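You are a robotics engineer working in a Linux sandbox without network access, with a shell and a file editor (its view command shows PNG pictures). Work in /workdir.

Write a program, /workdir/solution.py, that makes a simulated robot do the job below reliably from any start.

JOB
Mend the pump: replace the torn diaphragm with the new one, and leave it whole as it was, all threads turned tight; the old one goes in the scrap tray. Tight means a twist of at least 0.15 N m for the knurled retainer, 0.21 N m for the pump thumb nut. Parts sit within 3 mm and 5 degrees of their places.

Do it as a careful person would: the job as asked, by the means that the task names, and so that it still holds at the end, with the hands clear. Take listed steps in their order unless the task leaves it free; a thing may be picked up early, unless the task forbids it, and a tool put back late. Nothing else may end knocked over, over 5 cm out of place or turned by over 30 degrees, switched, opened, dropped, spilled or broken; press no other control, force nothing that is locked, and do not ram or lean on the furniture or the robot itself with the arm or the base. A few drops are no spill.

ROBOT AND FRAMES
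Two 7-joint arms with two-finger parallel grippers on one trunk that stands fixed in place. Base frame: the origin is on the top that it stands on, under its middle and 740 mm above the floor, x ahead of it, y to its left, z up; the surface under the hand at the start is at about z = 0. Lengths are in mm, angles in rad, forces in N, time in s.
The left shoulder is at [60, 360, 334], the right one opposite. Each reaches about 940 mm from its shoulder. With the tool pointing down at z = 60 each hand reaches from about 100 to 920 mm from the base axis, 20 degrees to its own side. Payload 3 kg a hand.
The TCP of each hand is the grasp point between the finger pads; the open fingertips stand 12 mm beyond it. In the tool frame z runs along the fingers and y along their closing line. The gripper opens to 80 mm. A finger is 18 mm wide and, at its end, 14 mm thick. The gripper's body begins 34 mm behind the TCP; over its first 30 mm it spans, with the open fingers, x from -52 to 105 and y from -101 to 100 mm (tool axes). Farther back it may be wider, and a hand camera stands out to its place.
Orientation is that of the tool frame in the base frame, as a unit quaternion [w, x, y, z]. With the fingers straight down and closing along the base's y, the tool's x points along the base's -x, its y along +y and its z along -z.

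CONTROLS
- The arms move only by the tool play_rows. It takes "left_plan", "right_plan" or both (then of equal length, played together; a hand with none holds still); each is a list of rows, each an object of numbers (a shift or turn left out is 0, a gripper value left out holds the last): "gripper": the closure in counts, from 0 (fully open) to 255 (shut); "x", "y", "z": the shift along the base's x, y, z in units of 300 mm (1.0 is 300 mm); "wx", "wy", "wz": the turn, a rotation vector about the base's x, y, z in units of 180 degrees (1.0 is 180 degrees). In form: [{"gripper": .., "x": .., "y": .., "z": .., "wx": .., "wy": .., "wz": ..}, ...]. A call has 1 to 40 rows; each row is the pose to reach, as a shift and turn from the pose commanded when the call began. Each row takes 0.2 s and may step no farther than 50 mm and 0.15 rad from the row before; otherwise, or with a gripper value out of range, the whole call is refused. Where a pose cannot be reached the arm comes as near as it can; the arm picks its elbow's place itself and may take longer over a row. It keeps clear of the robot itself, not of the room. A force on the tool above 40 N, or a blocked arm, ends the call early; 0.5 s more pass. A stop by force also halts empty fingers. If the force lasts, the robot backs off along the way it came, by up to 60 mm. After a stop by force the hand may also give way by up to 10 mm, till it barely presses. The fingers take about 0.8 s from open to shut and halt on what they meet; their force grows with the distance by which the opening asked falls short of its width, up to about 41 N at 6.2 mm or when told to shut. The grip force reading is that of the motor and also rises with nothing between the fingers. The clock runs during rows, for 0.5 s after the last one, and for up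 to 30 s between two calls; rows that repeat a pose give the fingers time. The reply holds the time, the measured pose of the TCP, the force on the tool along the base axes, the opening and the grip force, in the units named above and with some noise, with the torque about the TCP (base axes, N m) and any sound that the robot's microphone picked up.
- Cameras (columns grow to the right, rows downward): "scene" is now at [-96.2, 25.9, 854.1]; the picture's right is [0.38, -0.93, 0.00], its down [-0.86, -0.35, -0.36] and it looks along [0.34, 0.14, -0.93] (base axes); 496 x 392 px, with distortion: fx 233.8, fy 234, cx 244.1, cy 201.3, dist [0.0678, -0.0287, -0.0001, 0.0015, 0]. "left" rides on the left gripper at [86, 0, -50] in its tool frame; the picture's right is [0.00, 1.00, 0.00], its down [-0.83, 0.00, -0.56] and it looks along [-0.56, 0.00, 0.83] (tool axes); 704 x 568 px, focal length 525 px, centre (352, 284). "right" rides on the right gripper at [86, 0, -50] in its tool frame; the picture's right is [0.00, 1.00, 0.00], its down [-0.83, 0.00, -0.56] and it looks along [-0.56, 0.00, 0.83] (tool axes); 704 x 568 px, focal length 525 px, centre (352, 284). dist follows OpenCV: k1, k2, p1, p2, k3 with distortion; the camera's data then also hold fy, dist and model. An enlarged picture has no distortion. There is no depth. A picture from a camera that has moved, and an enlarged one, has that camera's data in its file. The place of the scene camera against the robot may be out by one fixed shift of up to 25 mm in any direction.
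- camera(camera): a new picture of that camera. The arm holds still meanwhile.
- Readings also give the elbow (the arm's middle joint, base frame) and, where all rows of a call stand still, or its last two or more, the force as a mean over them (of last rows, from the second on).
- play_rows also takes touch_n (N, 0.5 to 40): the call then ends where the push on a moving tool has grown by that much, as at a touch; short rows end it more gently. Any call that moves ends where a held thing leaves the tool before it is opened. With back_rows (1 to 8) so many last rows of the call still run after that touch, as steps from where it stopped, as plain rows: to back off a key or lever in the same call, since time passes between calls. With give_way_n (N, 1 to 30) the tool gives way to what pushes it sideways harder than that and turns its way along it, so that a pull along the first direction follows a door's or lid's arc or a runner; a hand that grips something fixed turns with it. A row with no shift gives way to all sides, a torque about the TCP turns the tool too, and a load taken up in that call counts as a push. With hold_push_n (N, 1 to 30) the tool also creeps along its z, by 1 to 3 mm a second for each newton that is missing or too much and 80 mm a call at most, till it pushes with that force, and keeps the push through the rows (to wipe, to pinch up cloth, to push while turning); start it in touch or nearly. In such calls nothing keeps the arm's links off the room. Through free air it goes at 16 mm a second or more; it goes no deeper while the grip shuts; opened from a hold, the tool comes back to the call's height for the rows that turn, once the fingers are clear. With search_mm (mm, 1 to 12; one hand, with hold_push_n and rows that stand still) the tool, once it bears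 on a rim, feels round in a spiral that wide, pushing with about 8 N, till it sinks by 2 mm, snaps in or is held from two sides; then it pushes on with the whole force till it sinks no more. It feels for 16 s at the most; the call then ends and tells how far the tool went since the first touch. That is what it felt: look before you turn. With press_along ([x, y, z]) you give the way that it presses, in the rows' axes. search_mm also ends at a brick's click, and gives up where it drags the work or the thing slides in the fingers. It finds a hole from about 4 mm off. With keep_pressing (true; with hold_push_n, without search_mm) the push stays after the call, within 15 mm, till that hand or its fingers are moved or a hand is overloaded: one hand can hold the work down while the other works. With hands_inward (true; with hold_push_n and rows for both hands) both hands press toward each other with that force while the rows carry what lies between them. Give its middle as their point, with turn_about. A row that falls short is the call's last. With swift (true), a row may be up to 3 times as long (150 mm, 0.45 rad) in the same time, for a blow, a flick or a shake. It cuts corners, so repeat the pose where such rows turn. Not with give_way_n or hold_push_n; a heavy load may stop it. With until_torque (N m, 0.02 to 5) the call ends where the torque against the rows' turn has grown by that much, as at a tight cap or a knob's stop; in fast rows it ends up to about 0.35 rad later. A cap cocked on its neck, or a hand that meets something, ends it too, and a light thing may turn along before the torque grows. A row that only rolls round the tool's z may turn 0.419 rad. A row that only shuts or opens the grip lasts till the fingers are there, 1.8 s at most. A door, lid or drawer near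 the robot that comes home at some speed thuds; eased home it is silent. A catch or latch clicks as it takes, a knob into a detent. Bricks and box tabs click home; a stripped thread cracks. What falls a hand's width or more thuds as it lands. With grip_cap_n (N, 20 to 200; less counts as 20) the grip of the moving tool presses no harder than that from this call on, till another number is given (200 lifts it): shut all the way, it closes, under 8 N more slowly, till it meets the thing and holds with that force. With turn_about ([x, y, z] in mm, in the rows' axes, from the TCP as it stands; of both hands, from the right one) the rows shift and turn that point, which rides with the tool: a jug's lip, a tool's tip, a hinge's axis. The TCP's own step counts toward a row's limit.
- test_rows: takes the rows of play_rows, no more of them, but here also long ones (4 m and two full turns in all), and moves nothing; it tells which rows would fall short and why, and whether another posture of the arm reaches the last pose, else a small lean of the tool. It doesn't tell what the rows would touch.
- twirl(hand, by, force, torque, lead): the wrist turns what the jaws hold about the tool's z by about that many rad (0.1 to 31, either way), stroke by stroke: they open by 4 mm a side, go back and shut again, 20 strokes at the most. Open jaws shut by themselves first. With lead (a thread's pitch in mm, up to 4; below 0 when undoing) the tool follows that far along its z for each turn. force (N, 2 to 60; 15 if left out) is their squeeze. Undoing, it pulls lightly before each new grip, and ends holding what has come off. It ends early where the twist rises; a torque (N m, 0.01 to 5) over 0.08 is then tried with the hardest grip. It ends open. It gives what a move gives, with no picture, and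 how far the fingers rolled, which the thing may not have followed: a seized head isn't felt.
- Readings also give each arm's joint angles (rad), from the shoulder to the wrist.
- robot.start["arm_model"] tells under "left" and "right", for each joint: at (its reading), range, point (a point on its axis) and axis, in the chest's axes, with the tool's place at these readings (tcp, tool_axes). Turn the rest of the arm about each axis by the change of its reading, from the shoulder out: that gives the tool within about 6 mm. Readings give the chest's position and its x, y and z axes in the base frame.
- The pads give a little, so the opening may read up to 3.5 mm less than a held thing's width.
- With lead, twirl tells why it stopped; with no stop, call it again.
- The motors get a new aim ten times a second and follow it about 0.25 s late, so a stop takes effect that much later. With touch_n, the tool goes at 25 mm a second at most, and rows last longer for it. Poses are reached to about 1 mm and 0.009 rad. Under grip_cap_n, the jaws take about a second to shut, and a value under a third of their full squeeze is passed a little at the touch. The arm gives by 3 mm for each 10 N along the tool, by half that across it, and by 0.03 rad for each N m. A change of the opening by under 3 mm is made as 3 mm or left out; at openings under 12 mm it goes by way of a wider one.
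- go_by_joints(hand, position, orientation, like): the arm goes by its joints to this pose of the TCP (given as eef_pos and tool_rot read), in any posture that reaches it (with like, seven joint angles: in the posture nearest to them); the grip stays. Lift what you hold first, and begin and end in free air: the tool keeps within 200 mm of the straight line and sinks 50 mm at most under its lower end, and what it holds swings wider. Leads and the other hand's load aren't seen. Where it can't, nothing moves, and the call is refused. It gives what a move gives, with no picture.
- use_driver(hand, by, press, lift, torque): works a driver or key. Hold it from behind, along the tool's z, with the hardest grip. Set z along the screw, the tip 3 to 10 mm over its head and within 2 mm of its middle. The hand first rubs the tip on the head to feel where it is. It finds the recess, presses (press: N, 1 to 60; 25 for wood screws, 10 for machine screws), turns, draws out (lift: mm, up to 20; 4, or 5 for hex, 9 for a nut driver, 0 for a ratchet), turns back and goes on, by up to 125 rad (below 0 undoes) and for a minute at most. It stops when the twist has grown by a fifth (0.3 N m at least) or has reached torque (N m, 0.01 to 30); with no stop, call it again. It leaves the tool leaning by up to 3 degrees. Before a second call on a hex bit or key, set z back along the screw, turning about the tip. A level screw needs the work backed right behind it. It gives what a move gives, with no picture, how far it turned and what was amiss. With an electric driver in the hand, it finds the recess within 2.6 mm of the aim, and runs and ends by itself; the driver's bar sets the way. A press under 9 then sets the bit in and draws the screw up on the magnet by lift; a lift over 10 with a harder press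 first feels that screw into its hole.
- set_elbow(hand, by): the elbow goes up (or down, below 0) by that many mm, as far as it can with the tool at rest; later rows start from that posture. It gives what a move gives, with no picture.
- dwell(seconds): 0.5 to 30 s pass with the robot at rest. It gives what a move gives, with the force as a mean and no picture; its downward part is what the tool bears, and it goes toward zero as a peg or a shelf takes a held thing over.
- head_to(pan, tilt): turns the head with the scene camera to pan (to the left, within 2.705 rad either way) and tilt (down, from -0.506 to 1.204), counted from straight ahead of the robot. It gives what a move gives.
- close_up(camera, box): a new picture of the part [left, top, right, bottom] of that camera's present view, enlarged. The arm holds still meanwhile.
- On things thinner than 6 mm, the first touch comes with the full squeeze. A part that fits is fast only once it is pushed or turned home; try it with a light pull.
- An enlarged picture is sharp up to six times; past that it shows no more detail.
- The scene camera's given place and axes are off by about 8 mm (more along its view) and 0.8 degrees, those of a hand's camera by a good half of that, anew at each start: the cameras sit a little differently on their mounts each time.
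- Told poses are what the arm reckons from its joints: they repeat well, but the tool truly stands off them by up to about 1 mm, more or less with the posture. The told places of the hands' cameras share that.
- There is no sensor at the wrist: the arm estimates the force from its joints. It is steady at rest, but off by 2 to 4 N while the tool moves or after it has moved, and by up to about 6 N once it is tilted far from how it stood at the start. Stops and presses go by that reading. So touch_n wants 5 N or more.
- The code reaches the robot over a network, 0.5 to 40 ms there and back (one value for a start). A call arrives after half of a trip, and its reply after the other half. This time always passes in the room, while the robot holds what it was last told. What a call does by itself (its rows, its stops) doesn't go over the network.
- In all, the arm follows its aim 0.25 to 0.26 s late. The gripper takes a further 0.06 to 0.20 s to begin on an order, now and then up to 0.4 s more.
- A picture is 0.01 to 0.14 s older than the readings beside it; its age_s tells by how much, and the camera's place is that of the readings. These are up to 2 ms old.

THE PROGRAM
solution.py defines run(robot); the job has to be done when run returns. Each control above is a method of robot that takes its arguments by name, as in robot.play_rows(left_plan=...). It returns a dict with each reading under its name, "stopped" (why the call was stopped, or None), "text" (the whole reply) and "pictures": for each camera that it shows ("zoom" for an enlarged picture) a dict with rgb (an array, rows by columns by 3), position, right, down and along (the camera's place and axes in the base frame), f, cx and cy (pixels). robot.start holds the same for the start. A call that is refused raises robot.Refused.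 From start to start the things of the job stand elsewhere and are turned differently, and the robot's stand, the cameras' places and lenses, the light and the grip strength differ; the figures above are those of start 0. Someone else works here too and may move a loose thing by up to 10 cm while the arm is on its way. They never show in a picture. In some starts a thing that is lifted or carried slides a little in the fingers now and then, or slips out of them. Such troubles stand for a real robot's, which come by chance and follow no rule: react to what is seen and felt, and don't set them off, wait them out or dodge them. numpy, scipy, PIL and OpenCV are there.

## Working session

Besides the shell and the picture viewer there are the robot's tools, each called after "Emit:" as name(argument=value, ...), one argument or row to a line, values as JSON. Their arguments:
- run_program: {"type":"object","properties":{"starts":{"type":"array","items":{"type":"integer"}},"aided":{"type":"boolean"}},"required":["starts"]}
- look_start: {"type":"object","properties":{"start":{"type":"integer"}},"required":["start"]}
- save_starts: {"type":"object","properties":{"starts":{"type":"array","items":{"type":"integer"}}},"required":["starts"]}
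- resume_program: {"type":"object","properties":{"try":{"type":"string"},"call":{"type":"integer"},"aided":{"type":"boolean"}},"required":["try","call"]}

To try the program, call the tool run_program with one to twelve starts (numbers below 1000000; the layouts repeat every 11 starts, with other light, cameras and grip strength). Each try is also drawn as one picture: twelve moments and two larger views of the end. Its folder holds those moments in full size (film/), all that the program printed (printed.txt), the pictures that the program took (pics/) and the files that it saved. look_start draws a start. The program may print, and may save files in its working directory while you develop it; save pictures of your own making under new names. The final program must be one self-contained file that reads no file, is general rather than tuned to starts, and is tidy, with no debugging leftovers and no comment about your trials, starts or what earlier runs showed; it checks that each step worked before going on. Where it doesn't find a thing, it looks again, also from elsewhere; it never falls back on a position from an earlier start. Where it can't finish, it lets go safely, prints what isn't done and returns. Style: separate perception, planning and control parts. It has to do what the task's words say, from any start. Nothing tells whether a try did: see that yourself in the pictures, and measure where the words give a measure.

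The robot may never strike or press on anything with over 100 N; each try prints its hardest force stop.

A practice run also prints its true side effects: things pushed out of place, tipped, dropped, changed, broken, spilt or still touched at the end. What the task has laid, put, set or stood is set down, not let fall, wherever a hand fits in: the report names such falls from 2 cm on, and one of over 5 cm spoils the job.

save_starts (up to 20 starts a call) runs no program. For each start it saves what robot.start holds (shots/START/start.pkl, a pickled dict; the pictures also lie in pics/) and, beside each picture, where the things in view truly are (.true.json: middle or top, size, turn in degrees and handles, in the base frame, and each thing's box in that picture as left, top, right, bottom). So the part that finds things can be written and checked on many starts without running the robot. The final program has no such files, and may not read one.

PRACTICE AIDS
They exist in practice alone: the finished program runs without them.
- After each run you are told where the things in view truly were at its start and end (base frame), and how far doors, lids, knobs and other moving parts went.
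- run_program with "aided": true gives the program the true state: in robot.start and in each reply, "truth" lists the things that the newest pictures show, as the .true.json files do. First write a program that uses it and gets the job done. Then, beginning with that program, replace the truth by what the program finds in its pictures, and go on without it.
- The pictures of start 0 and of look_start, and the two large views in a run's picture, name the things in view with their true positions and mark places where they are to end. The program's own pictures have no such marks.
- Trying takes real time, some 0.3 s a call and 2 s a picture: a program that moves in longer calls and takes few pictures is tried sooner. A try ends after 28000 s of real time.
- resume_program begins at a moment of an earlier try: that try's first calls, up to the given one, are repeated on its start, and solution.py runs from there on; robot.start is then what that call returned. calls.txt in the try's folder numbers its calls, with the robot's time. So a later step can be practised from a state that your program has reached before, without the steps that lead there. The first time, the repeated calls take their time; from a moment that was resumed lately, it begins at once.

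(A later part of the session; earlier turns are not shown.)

```bash
cd /workdir; cat src/e_control.py; cat src/a_geom.py
```

```text
# --------------------------------------------------------------------------------------------
# Control
# --------------------------------------------------------------------------------------------

class Arm:
    """An arm with its hand and camera.

    `pose` is the hand's pose as measured, `aim` as commanded; `hold` is the pose of the `held`
    part in the hand's frame.
    """
    TOOL = frame(rotation=(np.pi, 0, 0))
    SQUEEZE = 8.0
    MIDDLE_ROLL = -0.785
    PLAIN = np.array([0.6, -0.1, 0, 2.0, 0, 1.24, MIDDLE_ROLL])
    STRETCHED = np.array([-0.9, -0.25, 0, 2.77, 0, 0.62, 0])
    FOLDED = np.array([-1.45, 0.2, 0.7, 2.63, 2.72, -0.38, 0.5])

    def __init__(self, robot, side):
        self.robot, self.side, self.base = robot, side, BASES[side]
        self.model, self.chest = robot.start["arm_model"][side], robot.start["chest position"]
        self.eye = Eye()
        self.held = self.hold = None
        self.sign = 1 if side == "right" else -1
        self.folding, self.opening_asked = 0.0, 80.0
        self._read(robot.start)
        self.aim = self.pose

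    def _read(self, reply):
        tool = Rotation.from_quat(np.roll(reply[f"{self.side}_tool_rot"], -1))
        self.pose = frame(reply[f"{self.side}_eef_pos"], tool.as_rotvec()) @ self.TOOL
        self.opening = reply[f"{self.side}_opening"]
        self.twist = reply[f"{self.side}_torque"][2]
        _, _, self.swivel, _, self.wring, _, self.roll = reply[f"{self.side}_joint angles"]

    def _order(self, control, **arguments):
        """Call a control that moves the arm; gives why it ended early, or None."""
        try:
            reply = control(**arguments)
        except self.robot.Refused as refusal:
            raise Unreachable(f"the robot refused: {refusal}") from refusal
        self._read(reply)
        return reply["stopped"] or ("out of reach" if "out of reach" in reply["text"] else None)

    def _rows(self, steps):
        rows, row, turn = [], {}, np.zeros(3)
        for step in steps:
            if np.isscalar(step):
                self.opening_asked = step
                row = dict(row, gripper=float(np.clip(255 * (1 - step / 80), 0, 255)))
            else:
                shift, turn = step[:3, 3] - self.aim[:3, 3], turn_between(self.aim, step, near=turn)
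                row = dict(zip(("x", "y", "z", "wx", "wy", "wz"),
                               np.r_[shift / 300, turn / np.pi].tolist()))
            rows.append(row)
        return {f"{self.side}_plan": rows}

    def _check_hold(self):
        if self.held and self.opening < self.opening_asked + self.SQUEEZE / 2:
            part, self.held = self.held, None
            part.pose = level(place_of(self.pose), 0, yaw_of(self.pose @ self.hold))
            raise Trouble(f"the {part.name} slipped out of the fingers")

    def look(self):
        picture = self.robot.camera(camera=self.side)["pictures"][self.side]
        return View(picture, self.eye, self.pose, self.opening)

    def play(self, steps, **options):
        """Play steps, each a pose or an opening; tells whether a stop asked for ended them."""
        end = ([self.aim] + [step for step in steps if not np.isscalar(step)])[-1]
        stop = self._order(self.robot.play_rows, **self._rows(steps), **options)
        if stop:
            end = at_height(end, self.pose[2, 3]) if "row's line" in stop else self.pose
        self.aim = end
        self._check_hold()
        if stop and "asked" not in stop:
            raise Trouble(f"the {self.side} arm did not get there: {stop}")
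        return bool(stop)

    def path_through(self, poses, step=45.0, turn_step=0.14):
        """Small steps from the aim on through some poses, turning the way that the wrist can."""
        path, start, spare = [], self.aim, self.sign * (self.roll - self.MIDDLE_ROLL)
        for end in poses:
            spare += wrapped(bearing(place_of(end) - self.base) - bearing(place_of(start) - self.base))
            turn = wrapped(yaw_of(end) - yaw_of(start), spare)
            spare -= turn
            shift, lean = end[:3, 3] - start[:3, 3], lean_of(start)
            tip = lean_of(end) - lean
            stride = step if end[2, 3] > TRAVEL - 1 else min(step, 20.0)
            count = int(np.ceil(max(np.linalg.norm(shift) / stride, 1e-6,
                                    (abs(turn) + np.linalg.norm(tip)) / turn_step)))
            path += [turned(frame(start[:3, 3] + k * shift, lean + k * tip), yaw_of(start) + k * turn)
                     for k in np.arange(1, count + 1) / count]
            start = end
        return path

    def reaches(self, poses):
        rows = self._rows(self.path_through(poses, 120.0, 0.6))
        try:
            return "every row is in reach" in self.robot.test_rows(**rows)["text"]
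        except self.robot.Refused:
            return False

    def move(self, poses, step=45.0):
        path = self.path_through(poses, step) + [poses[-1]]
        for first in range(0, len(path), 21):
            self.play(path[first:first + 21])

    def settle(self):
        """In free air, take a share of what is between aim and pose for an error of the aim."""
        error = inverse(self.aim) @ self.pose
        self.aim = self.aim @ frame(0.25 * error[:3, 3], turn_between(np.eye(4), error) * (0.25, 0.25, 0.6))

    def _yields(self, by):
        """Push down or pull up lightly; tells whether the hand went along."""
        start = self.pose[2, 3]
        self.play([at_height(self.aim, start + by)])
        return (self.pose[2, 3] - start) / by > 0.5

    def pulls_free(self):
        return self._yields(3.0)

    def lower(self, goal, touch=7.0):
        """Go down gently, as far as to a pose at the most; tells whether something bears the hand."""
        while self.aim[2, 3] > goal[2, 3] + 0.01:
            if self.play(self.path_through([goal], 2.0)[:40], touch_n=touch) and not self._yields(-2.0):
                return True
        return self.pose[2, 3] - self.aim[2, 3] > 1.5

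    def rub(self, radius):
        """Circle and twist a little, so that a part that bears on a pin's tip finds its way on."""
        centre = self.aim
        self.play([shifted(centre, (x, y, 0)) for x, y in circle(radius, corners=8)[np.r_[0:8, 0]]]
                  + [turned(centre, turn) for turn in (0.015, 0.015, -0.015, -0.015, 0)])

    def descend(self, grip, gently=30.0, spare=1.5):
        """Bring the open fingers round a thing, feeling the last part of the way.

        They may end `spare` mm short.
        """
        self.move([hovering(grip, gently)])
        if self.lower(grip, touch=9.0):
            if self.pose[2, 3] > grip[2, 3] + spare:
                raise Trouble("the fingers met something on their way down")
            self.play([at_height(self.aim, self.pose[2, 3] + 0.5)])

    def expect_width(self, least, most=None):
        if not least - 2.5 < self.opening < (most or least) + 2.5:
            raise Trouble(f"the fingers shut to {self.opening:.0f} mm, not {least:.0f} mm")

    def grasp(self, least, most=None):
        self.play([least - self.SQUEEZE])
        self.expect_width(least, most)

    def is_square_to(self, part):
        return abs(self.pose[:3, 1] @ part.pose[:3, 2]) < 0.1

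    def take(self, part):
        """Note that the fingers hold a part; they have drawn it to the middle between them."""
        hold = inverse(self.pose) @ part.pose
        if self.is_square_to(part):
            lean = pitch_of(hold) if tilt_of(hold) > 0.04 else 0.0
            backward = part.period > 0 and hold[0, 0] < 0
            hold = turned(frame(hold[:3, 3] * (1, 0, 1), (0, lean, 0)), np.pi * backward)
        self.held, self.hold = part, hold

    def release(self, opening):
        self.held = None
        self.play([at_height(self.aim, self.pose[2, 3]), opening])

    def raise_elbow(self, by):
        self._order(self.robot.set_elbow, hand=self.side, by=by)

    def pose_at(self, joints):
        """The hand's pose at some joint angles."""
        model, pose = self.model, frame(self.chest)
        for point, axis, angle in zip(model["point"], model["axis"], joints - model["at"]):
            pose = pose @ frame(point, np.multiply(axis, angle)) @ frame(np.negative(point))
        axes = Rotation.from_matrix(np.transpose(model["tool_axes"]))
        return pose @ frame(model["tcp"], axes.as_rotvec()) @ self.TOOL

    def take_posture(self, joints):
        tool = self.pose_at(joints) @ self.TOOL
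        turn = np.roll(Rotation.from_matrix(tool[:3, :3]).as_quat(), 1)
        stop = self._order(self.robot.go_by_joints, hand=self.side, like=joints.tolist(),
                           position=tool[:3, 3].tolist(), orientation=turn.tolist())
        self.aim = self.pose
        self._check_hold()
        if stop:
            raise Trouble(f"the {self.side} arm did not change its posture: {stop}")

    def straighten(self):
        """Bring back an elbow that has wandered to one side."""
        if not self.held and 0.35 < abs(self.swivel) < 1.5:
            self.raise_elbow(150)

    def unwind(self):
        """Get out of a contorted posture, high over the table."""
        if abs(self.swivel) > 1.6 or abs(self.wring) > 1.9:
            joints = self.PLAIN * (self.sign, 1, 1, 1, 1, 1, 1)
            plain = self.pose_at(joints)
            up = at_height(self.aim, plain[2, 3])
            way = next(filter(self.reaches, ([up, plain], [up], [at_height(up, OVERHEAD - 20)])), None)
            if way:
                self.move(way)
                with suppress(Unreachable):
                    self.take_posture(joints)

    def fold(self, shares):
        """Go by shares of the way to a posture with the wrist turned over, for things close by."""
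        for self.folding in shares:
            self.take_posture(self.STRETCHED + self.folding * (self.FOLDED - self.STRETCHED))


class Spanner:
    """Turns a part on its thread, stroke by stroke, with the hand of an arm."""

    def __init__(self, arm, part, seat):
        self.arm, self.part, self.thread, self.seat = arm, part, part.thread, seat

    def _grip(self, turn):
        """The hand's pose on the part as it now stands, turned from where doing up begins."""
        rise = self.thread.pitch * np.clip(self.thread.length - self.thread.turns, 0, self.thread.length)
        height = max(self.part.lowest, self.seat[2, 3] + rise + self.part.grip)
        return at_height(turned(self.seat, turn), height)

    def _roll(self, start, by, lead=True, step=0.38):
        count = int(np.ceil(abs(by) / step + 1e-6))
        rise = lead * self.thread.pitch / (2 * np.pi)
        return [raised(turned(start, turn), rise * turn) for turn in by * np.arange(1, count + 1) / count]

    def _reach_round(self, grip):
        """Steps that let go of the part and bring the open fingers to another grip."""
        arm = self.arm
        turn = wrapped(yaw_of(grip) - yaw_of(arm.aim))
        start = turned(grip, -turn)
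        return ([at_height(arm.aim, arm.pose[2, 3]), self.part.width + 10, start]
                + self._roll(start, turn, lead=False) + [grip])

    def _follow(self, stroke):
        """Correct the seat by how the arm has given way in a stroke; the pump may creep."""
        x, y, _ = carry(inverse(self.arm.aim), self.arm.pose[:3, 3])
        error = self.arm.aim[:3, :2] @ ((x - y * np.sin(stroke)) / (1 - np.cos(stroke)), y)
        self.seat = shifted(self.seat, 0.4 * error)

    def _stroke(self, start, by, step=0.38, **limit):
        """Take a new grip and turn the part; gives how far the hand turned."""
        arm, grip = self.arm, self._grip(start)
        steps = self._reach_round(grip) + [self.part.width - arm.SQUEEZE]
        if limit:
            arm.play(steps)
            steps = []
        if not arm.play(steps + self._roll(grip, by, step=step), **limit) and abs(by) > 1:
            self._follow(by)
        arm.expect_width(self.part.width)
        self.thread.turns = float(np.clip(self.thread.turns - by / (2 * np.pi), 0, self.thread.length))
        return angle_between(grip, arm.pose)

    def undo(self):
        """Unscrew the part; the hand ends holding it, just off the thread."""
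        thread = self.thread
        for _ in range(int((thread.turns + 4) * 2 * np.pi / thread.sweep)):
            self._stroke(-thread.sweep, thread.sweep)
            if thread.turns < 1.2 and self.arm.pulls_free():
                thread.turns = 0.0
                return
        raise Trouble(f"the {self.part.name} does not come off")

    def start(self, entry):
        """Set the held part on the tip of its thread and turn it; tells whether it has taken."""
        arm, thread = self.arm, self.thread
        arm.move([raised(entry, 12)])
        if not arm.lower(raised(entry, -7)):
            raise Trouble(f"the {self.part.name} did not meet its thread")
        arm.rub(1.3)
        arm.lower(raised(entry, -7))
        arm.play(self._roll(arm.aim, -thread.sweep))
        if arm.pulls_free():
            arm.move([raised(arm.aim, 9)])
            return False
        thread.turns = thread.sweep / (2 * np.pi)
        return True

    def do_up(self):
        """Screw the part down till three strokes running stop at once, on more than the twist asked.

        The wrist springs back from such a stop, so a last stroke runs on till the fingers slip.
        """
        thread, start, stops = self.thread, 0.75 - self.thread.sweep / 2, 0
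        while thread.turns < thread.length - 1:
            self._stroke(0, -thread.sweep)
        for margin in np.linspace(0.14, 0.02, 25):
            turn = self._stroke(start, -1.5, until_torque=thread.torque + margin)
            stops = stops + 1 if turn < 0.5 else 0
            if stops == 3:
                self._stroke(start, -0.8, step=0.15)
                return self.arm.release(self.part.width + 10)
        raise Trouble(f"the {self.part.name} does not get tight")


def slip_on(arm, entry):
    """Lower the held part over the tips of its pins; tells whether it went."""
    arm.move([raised(entry, 12)])
    if arm.lower(raised(entry, -4)):
        arm.rub(1.0)
        if arm.lower(raised(entry, -4)):
            arm.move([raised(entry, 14)])
            return False
    return True


def wheel_pump(arm, pump, moves):
    """Lift the pump's end by the motor, which the fingers hold, and move it like a barrow."""
    path = wheeling_path(pump.pose, moves)
    hands = [raised(pose @ Pump.MOTOR_GRIP, 12) for pose in path]
    try:
        arm.move(hands[:1], 4.0)
        arm.move(hands[1:])
        arm.expect_width(Pump.MOTOR_WIDTH)
    finally:
        arm.move([at_height(arm.aim, Pump.MOTOR_GRIP[2, 3])], 4.0)
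        arm.release(80)
        pump.pose = at_height(arm.aim @ inverse(Pump.MOTOR_GRIP), 0)


"""Replace the diaphragm of the pump and put the pump together again.

Lengths are in mm, angles in rad.  A pose is a 4 x 4 matrix, in the base frame unless said
otherwise.  The file runs from geometry and the parts' shapes through perception, planning and
control to the job itself.
"""
from contextlib import suppress
from dataclasses import dataclass
from functools import partial
from itertools import chain, islice, product, repeat

import cv2
import numpy as np
from scipy.spatial.transform import Rotation


class Trouble(Exception):
    """A step did not work."""


class Unreachable(Trouble):
    """A hand has no way to a pose."""


class Lost(Exception):
    """A step is past mending."""


# --------------------------------------------------------------------------------------------
# Geometry
# --------------------------------------------------------------------------------------------

def frame(position=(0, 0, 0), rotation=(0, 0, 0)):
    """The pose with this position and this rotation vector."""
    pose = np.eye(4)
    pose[:3, :3] = cv2.Rodrigues(np.array(rotation, float))[0]
    pose[:3, 3] = position
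    return pose


def level(xy, z=0.0, yaw=0.0):
    """The pose of a thing that stands level."""
    return frame((xy[0], xy[1], z), (0, 0, yaw))


def shifted(pose, shift):
    return frame(shift) @ pose


def raised(pose, by):
    return shifted(pose, (0, 0, by))


def turned(pose, by):
    return pose @ level((0, 0), 0, by)


def leaning(pose, by):
    return pose @ frame(rotation=(0, by, 0))


def at_height(pose, z):
    return raised(pose, z - pose[2, 3])


def carry(pose, points):
    """Points given in a pose's own frame, in the frame that holds the pose."""
    return np.asarray(points, float) @ pose[:3, :3].T + pose[:3, 3]


def inverse(pose):
    return np.linalg.inv(pose)


def turn_between(start, end, near=(0, 0, 0)):
    """The rotation vector that takes one pose's axes to the other's, the nearest to a given one."""
    turn = Rotation.from_matrix(end[:3, :3] @ start[:3, :3].T).as_rotvec()
    other_way = turn * (1 - 2 * np.pi / max(np.linalg.norm(turn), 1e-9))
    return min(turn, other_way, key=lambda vector: distance(vector, near))


def place_of(pose):
    return pose[:2, 3].copy()


def yaw_of(pose):
    return float(np.arctan2(pose[1, 0] - pose[0, 1], pose[0, 0] + pose[1, 1]))


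def lean_of(pose):
    """The rotation vector that tips a level pose of the same yaw into this one."""
    return turn_between(level((0, 0), 0, yaw_of(pose)), pose)


def tilt_of(pose):
    return float(np.arccos(np.clip(pose[2, 2], -1, 1)))


def pitch_of(pose):
    """How far a pose's z axis leans toward x."""
    return float(np.arctan2(pose[0, 2], pose[2, 2]))


def angle_between(start, end):
    return float(np.linalg.norm(turn_between(start, end)))


def heading(yaw):
    return np.array([np.cos(yaw), np.sin(yaw)])


def bearing(vector):
    return float(np.arctan2(vector[1], vector[0]))


def distance(a, b):
    return float(np.linalg.norm(np.subtract(a, b)))


def wrapped(angle, around=0.0, period=2 * np.pi):
    """The equal angle that lies nearest to `around`."""
    return (angle - around + period / 2) % period - period / 2 + around


def lifted(outline, z):
    return np.c_[outline, np.full(len(outline), float(z))]


def box(x0, x1, y0, y1):
    return np.array([(x0, y0), (x1, y0), (x1, y1), (x0, y1)], float)


def patch(x0, x1, y0, y1, z):
    """Rows of points that fill a level rectangle."""
    return np.array([[(x, y, z) for x in np.arange(x0, x1, 0.5)] for y in np.linspace(y0, y1, 5)])


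def circle(radius, x=0.0, y=0.0, corners=48):
    angles = np.linspace(0, 2 * np.pi, corners, endpoint=False)
    return np.c_[x + radius * np.cos(angles), y + radius * np.sin(angles)]


def rounded(length, width, radius, facets=3):
    """A rectangle whose corners are rounded in a few facets."""
    signs = ((1, 1), (-1, 1), (-1, -1), (1, -1))
    return np.array([np.multiply(sign, (length / 2 - radius, width / 2 - radius))
                     + radius * heading((quarter + facet / facets) * np.pi / 2)
                     for quarter, sign in enumerate(signs) for facet in range(facets + 1)])
```

```bash
cd /workdir; cp -r src src_034; cat dev/ed.py; cat dev/wrap.py; cat dev/off.py; cat dev/x_drop2.py; cat /tmp/p1.py; cat dev/sum.sh
```

```text
def edit(p,*pairs):
    p='/workdir/'+p; s=open(p).read()
    for a,b in pairs:
        assert s.count(a)>=1,(p,a)
        s=s.replace(a,b)
    open(p,'w').write(s)
def between(p,a,b,new):
    p='/workdir/'+p; s=open(p).read(); i=s.index(a); j=s.index(b,i) if b else len(s); open(p,'w').write(s[:i]+new+s[j:])


# ---- development wrapper ----
import pickle as _pk, zlib as _z, base64 as _b, time as _time, traceback as _tb, builtins as _bi
_LOG=open('log.txt','w'); _T=[0.0]; _N=[0]; _TRUTH={}
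def _log(*a): _LOG.write('%7.1f '%_T[0]+' '.join(map(str,a))+'\n'); _LOG.flush()
def print(*a): _log('PRINT',*a)
def _ps(p): return 'None' if p is None else '[%.1f %.1f %.1f] y%.1f t%.1f'%(*p[:3,3],np.degrees(yaw_of(p)),np.degrees(tilt_of(p)))
class _Robot:
    def __init__(s,r): s.r=r; s.start=r.start; s.Refused=r.Refused
    def __getattr__(s,name):
        f=getattr(s.r,name)
        def g(**k):
            _N[0]+=1
            try: r=f(**k)
            except s.Refused as e: _log('   REFUSED',name,str(e)[:300]); raise
            _T[0]=r.get('t',_T[0])
            if _T[0]>_TMAX: raise Exception('sim time limit')
            if r.get('truth'):
                for n in {t['name'] for t in r['truth']}: _TRUTH[n]=[t for t in r['truth'] if t['name']==n]
            h=k.get('hand') or k.get('camera') or ('left' if 'left_plan' in k else 'right')
            if name=='camera': _log('   #%d camera'%_N[0],h)
            elif name=='test_rows':
                if 'every row' not in r['text']: _log('   #%d test'%_N[0],r['text'][:170].replace('\n',' '))
            else:
                q=r[h+'_tool_rot']; P=frame(r[h+'_eef_pos'],Rotation.from_quat(np.roll(q,-1)).as_rotvec())@Arm.TOOL
                extra=[l[:160] for l in r['text'].split('\n') if not l.startswith(('left_','right_','chest','t:','head pan','stopped','stops so far')) and 'joints allow' not in l]
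                _log('   #%d'%_N[0],name[:4],h[0],len(k.get(h+'_plan',[])),''.join(o[0] for o in k if o in('touch_n','until_torque')),_ps(P),'F',r[h+'_ft_force'],'Tz',r[h+'_torque'][2],'w',r[h+'_opening'],
                     (r['stopped'] or '')[:90],extra or '',r[h+'_joint angles'] if len(k.get(h+'_plan',[0]*99))>9 and not k.get('touch_n') and _JQ else '')
            return r
        return g
_JQ=True; _TMAX=2100
_NAMES={'pump':'pump body','thumb nut':'pump thumb nut','retainer':'knurled retainer','scrap tray':'pump scrap'}
def _truth(thing):
    ts=_TRUTH.get(_NAMES.get(thing.name,thing.name),[]); out=[]
    for t in ts:
        c=np.array((t.get('centre') or t.get('top'))[:2],float); y=np.radians(t['yaw'])
        if thing.name=='pump': c-=45*heading(y)
        if thing.name=='pump head': c+=10*heading(y+np.pi/2)
        out.append((distance(c,place_of(thing.pose)),'TRUTH [%.1f %.1f %s] y%.0f t%s'%(*c,t.get('foot_top_z',[0])[0],t['yaw'],t.get('tilt'))))
    return min(out)[1] if out else ''
def _wrap(cls,name,after=None):
    f=getattr(cls,name)
    def g(s,*a,**k):
        if not after: _log(name,*[x.name for x in a if hasattr(x,'name')])
        r=f(s,*a,**k)
        if after: after(s,a,r)
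        return r
    setattr(cls,name,g)
for _n in('survey','wheel','recover','review_pump','locate','take_off','pick_up','shove','pick_up_close','park','scrap','fit','push_home','inspect','retighten','finish'): _wrap(Job,_n)
for _n in('find','expect','measure'): _wrap(Job,_n,lambda s,a,r,n=_n:_log(' '+n,a[1].name,_ps(a[1].pose),_truth(a[1]),np.round(a[0].eye.mount[:3,3],1) if n!='expect' else ''))
_wrap(Job,'see_hold',lambda s,a,r:_log(' hold',_ps(a[0].hold),'->',_ps(a[0].pose@a[0].hold),_truth(a[0].held)))
_wrap(Arm,'take',lambda s,a,r:_log(' took',_ps(s.hold)))
for _n in('undo','start','do_up'): _wrap(Spanner,_n,lambda s,a,r,n=_n:_log(' '+n,r,'turns %.2f'%s.thread.turns))
_seek_near=seek_near
def seek_near(view,thing,guess,radius=12.0):
    s=_seek_near(view,thing,guess,radius); _log('   seek_near',thing.name,'None' if not s else _ps(s.pose)+' sup %.2f n %d'%(s.support,sum(m.expected for m in s.matches))); return s
_seek_fallen=seek_fallen
def seek_fallen(views,part,place,things):
    s=_seek_fallen(views,part,place,things); _log(' FALLEN',part.name,len(views),np.round(place),_ps(s.pose),'mid',np.round(carry(s.pose,(0,0,part.shape.top/2)),1),'sup %.2f'%s.support,'tint %.2f'%np.mean([v.coloured(part.colour,carry(s.pose,part.shape.core)) for v in views]),[(t.get('centre'),t.get('yaw'),t.get('tilt')) for t in _TRUTH.get(_NAMES.get(part.name,part.name),[])]); return s
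_hints=hints
def hints(view,thing,guess,radius,allowed=None):
    h=_hints(view,thing,guess,radius,allowed)
    if allowed: _log(' HINT',_ps(h[0].pose),'%.2f'%h[0].support)
    return h
class _Pickler(_pk.Pickler):
    def persistent_id(s,o):
        if isinstance(o,_Robot): return 'robot'
        if isinstance(o,type) and globals().get(o.__name__) is o: return o.__name__
def _save(job,i):
    import io; f=io.BytesIO(); m=job.floor.map; job.floor.map=np.clip(m,-120,120).round().astype(np.int8); _Pickler(f).dump(job); job.floor.map=m
    open('ck%02d_%d.bin'%(i,_N[0]),'wb').write(_z.compress(f.getvalue()))
def _load(robot,blob):
    import io
    class U(_pk.Unpickler):
        def persistent_load(s,p): return robot if p=='robot' else globals()[p]
    job=U(io.BytesIO(_z.decompress(_b.b64decode(blob)))).load(); job.floor.map=job.floor.map.astype(np.float32); return job
def run(robot):
    robot=_Robot(robot)
    if _RESUME: job=_load(robot,_RESUME[2]); _N[0]=_RESUME[1]
    else: job=Job(robot)
    steps=job.steps()
    try:
        for i,(name,step) in enumerate(steps):
            if _RESUME and i<_RESUME[0] or i in _SKIP: continue
            if i>=_UNTIL: break
            _log('STEP',i,name,'cpu %.0f'%_time.process_time())
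            if i: _save(job,i)
            step()
        else: print('The pump is mended.')
        _EXTRA(job)
    except Lost as e: print('Giving up at',i,name,e)
    except Exception: print(_tb.format_exc()); return
    if _UNTIL>50: job.finish()
    _log('END cpu %.0f'%_time.process_time())
def _EXTRA(job): pass
import pickle, glob, sys, json, time, os
for f in ('a_geom','b_parts','c_percept','d_plan'):
    if os.path.exists('/workdir/src/%s.py'%f): exec(open('/workdir/src/%s.py'%f).read())
np.set_printoptions(suppress=True,precision=2,linewidth=200)
CAM=np.eye(4); CAM[:3,:3]=np.c_[[0,-1,0],[-0.8277,0,0.5611],[-0.5611,0,-0.8277]]; CAM[:3,3]=[86,0,50]
def load(f,eye,opening=80):
    p,r=pickle.load(open(f,'rb')) if f.endswith('.pkl') else (dict(json.load(open(f[:-4]+'.json')),rgb=cv2.imread(f)[:,:,::-1]),{})
    told=np.eye(4); told[:3,:3]=np.c_[p['right'],p['down'],p['along']]; told[:3,3]=p['position']
    h=told@inverse(CAM); h=frame(h[:3,3],turn_between(np.eye(4),h))
    v=View(p,eye,h,opening); v.truth={t['name']:t for t in r.get('truth',[])}; return v
def tp(t): return level(t['centre'],t['foot_top_z'][0],np.radians(t['yaw']))
def draw(v,shape,pose,m=None,scale=1,crop=None):
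    im=np.ascontiguousarray(v.rgb[:,:,::-1]).astype(np.uint8); im[v.open==0]//=2
    im=cv2.resize(im,None,fx=scale,fy=scale,interpolation=cv2.INTER_CUBIC)
    px=v.project(carry(pose,shape.points[v.visible(shape,pose,shape.points)]))
    for p in px: cv2.circle(im,tuple(((p+.5)*scale*16-8).astype(int).tolist()),18,(0,0,255),-1,cv2.LINE_AA,4)
    if m is not None and len(m.points):
        ok=np.abs(m.errors(pose))<max(1,.25*v.pixels_per_mm(carry(pose,(0,0,shape.top))))
        for p in v.project(carry(pose,m.points[ok])): cv2.circle(im,tuple(((p+.5)*scale*16-8).astype(int).tolist()),20,(0,255,0),-1,cv2.LINE_AA,4)
    return np.ascontiguousarray(im[::-1,::-1])
def sheet(ims,cols,out='/tmp/a.png',sc=1):
    ims=[cv2.resize(i,None,fx=sc,fy=sc,interpolation=cv2.INTER_AREA) for i in ims]
    h=max(i.shape[0] for i in ims); w=max(i.shape[1] for i in ims); W=np.zeros((h*((len(ims)+cols-1)//cols),w*cols,3),np.uint8)
    for k,i in enumerate(ims): W[k//cols*h:k//cols*h+i.shape[0],k%cols*w:k%cols*w+i.shape[1]]=i
    cv2.imwrite(out,W)
def ps(p): return 'None' if p is None else '%s yaw %.2f rp %s'%(p[:3,3],np.degrees(yaw_of(p)),np.degrees(p[2,:2]))
def ss(s): return 'None' if s is None else ps(s.pose)+' sup %.2f n %d'%(s.support,sum(m.expected for m in s.matches))
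def kit():
    nuts=[make_nut(44),make_nut(-44)]; plates=make_plates(); ret=make_retainer(); torn=make_diaphragm('torn',BROWN,nuts[0]); new=make_diaphragm('new',GREY,nuts[0])
    return nuts,plates,ret,torn,new,Pump(nuts+plates+[ret,torn]),make_tray()
def pics(run):
    return sorted(glob.glob('/workdir/runs/%s/pics/*_right.png'%run)+glob.glob('/workdir/runs/%s/pics/*_left.png'%run),key=lambda f:int(os.path.basename(f).split('_')[0]))
def pic(run,call):
    import re
    calls=[int(re.search(r'#(\d+)',l).group(1)) for l in open('/workdir/runs/%s/log.txt'%run) if re.search(r'#\d+ camera',l)]
    fs=[f for f in pics(run) if not os.path.basename(f).startswith('000')]
    return fs[len(fs)-len(calls)+calls.index(call)]
def ck(run,step):
    import io,zlib
    for f in ('e_control','f_job'): exec(open('/workdir/src/%s.py'%f).read(),globals())
    class U(pickle.Unpickler):
        def persistent_load(s,p): return None if p=='robot' else globals()[p]
    job=U(io.BytesIO(zlib.decompress(open(glob.glob('/workdir/runs/%s/ck%02d_*'%(run,step))[0],'rb').read()))).load(); job.floor.map=job.floor.map.astype(np.float32); return job

# ---- drop injection (development only) ----
_DROP=[None]; _RNG=[None]; _WATCH=[None,None]; _P=0.75; _MAXDROPS=2; _COUNT={}
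_take0=Arm.take
def _take(s,part):
    _take0(s,part)
    if _RNG[0] is None: _RNG[0]=np.random.default_rng(int(abs(s.robot.start['pictures']['scene']['position'][0])*1000))
    g=_RNG[0]; _DROP[0]=None
    if g.random()<_P and _COUNT.get(id(part),0)<_MAXDROPS and _WANT(s,part):
        _DROP[0]=int(g.integers(1,7) if g.random()<0.35 else g.integers(1,26 if s.side=='right' else 60))
def _WANT(s,part): return True
Arm.take=_take
_order0=Arm._order
def _order(s,control,**k):
    rows=k.get(s.side+'_plan')
    if control.__name__=='g' and _DROP[0] is not None and rows and s.held:
        if k.get('touch_n'): _DROP[0]=None
        elif _DROP[0]<len(rows):
            n=_DROP[0]; _DROP[0]=None; rows=(rows+[rows[-1]]*3)[:n+4]; rows=[dict(r) for r in rows]
            for r in rows[n:]: r['gripper']=255*(1-(s.held.width+5)/80)
            _COUNT[id(s.held)]=_COUNT.get(id(s.held),0)+1; _WATCH[:]=[s.held,None]
            r=rows[min(n+1,len(rows)-1)]; _log('DROP',s.held.name,np.round(s.aim[:3,3]+300*np.array([r['x'],r['y'],r['z']])))
            _order0(s,control,**{s.side+'_plan':rows}); s.opening=s.held.width-8
            return 'the held thing left the tool'
        else: _DROP[0]-=len(rows)
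    return _order0(s,control,**k)
Arm._order=_order
_look0=Arm.look
def _look(s):
    v=_look0(s); p=_WATCH[0]
    if p is not None:
        t=str([(t.get('centre'),t.get('yaw'),t.get('tilt'),t.get('foot_top_z')) for t in _TRUTH.get(_NAMES.get(p.name,p.name),[])])
        if t!=_WATCH[1]: _WATCH[1]=t; _log('WATCH',p.name,t)
    return v
Arm.look=_look
_tr=Job.transfer
def _transfer(s,arm,part,deliver):
    try: _tr(s,arm,part,deliver); _log('DONE',part.name)
    except Lost as e:
        _log('LOST',part.name,e); _DROP[0]=None
        with suppress(Trouble): s.withdraw(arm)
        s.forget(part); s.pump.assemble(s.pump.without(part))
Job.transfer=_transfer

_P=0.42; _MAXDROPS=1; _TMAX=1950; _FLIP=[None]; _INTURN=[False]
def _WANT(s,part): return part.name!='thumb nut' and not _INTURN[0]
_iud=is_upside_down
def is_upside_down(view,plate,pose):
    r=_iud(view,plate,pose)
    if _FLIP[0] is None: _FLIP[0]=['valve plate','pump head','none'][int(_RNG[0].integers(0,3))]
    if plate.badge is not None: _log('BADGE',plate.name,r,_truth(plate))
    if plate.name==_FLIP[0]: _FLIP[0]='done'; _log('FORCED FLIP'); return True
    return r
_to=Job.turn_over
def _turn_over(s,arm,plate):
    _log('turn_over',plate.name); _INTURN[0]=True; _DROP[0]=None; _WATCH[:]=[plate,None]
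    try: _to(s,arm,plate)
    finally: _INTURN[0]=False
Job.turn_over=_turn_over
exec(open('/workdir/dev/off.py').read())
import re
def cams(R,t0,t1):
    return [int(re.search(r'#(\d+)',l)[1]) for l in open('/workdir/runs/%s/log.txt'%R) if re.search(r'#\d+ camera',l) and t0<=float(l.split()[0])<=t1]
def raw(R,c): return np.ascontiguousarray(cv2.imread(pic(R,c))[::-1,::-1])
if __name__=='__main__':
    ims=[]
    for a in sys.argv[1:]:
        R,t0,t1=a.split(':'); cs=cams(R,float(t0),float(t1))[-3:]; print(R,cs); ims+=[raw(R,c) for c in cs]
    sheet(ims,3,sc=0.75)
#!/bin/bash
# sum.sh RUN_startN [lines]
echo "== $1"; grep -E "PRINT|DROP|LOST|FORCED|turn_over|FALLEN" /workdir/runs/$1/log.txt | sed -E 's/PRINT Trouble: //; s/FALLEN ([a-z ]+) [0-9] (\[[^]]*\]) \[[^]]*\] y[-0-9.]+ (t[0-9.]+) mid/F \1 \2 \3/; s/the right arm did not get there: stopped in //; s/ \(right hand\)//; s/ \(the readings.*//; s/  +/ /g; s/\.0,/,/g' | cut -c1-135 | awk '{k=$0; sub(/^ *[0-9.]+ /,"",k); if(k!=p)print; p=k}' | grep -v "slipped out" | head -${2:-30}
```

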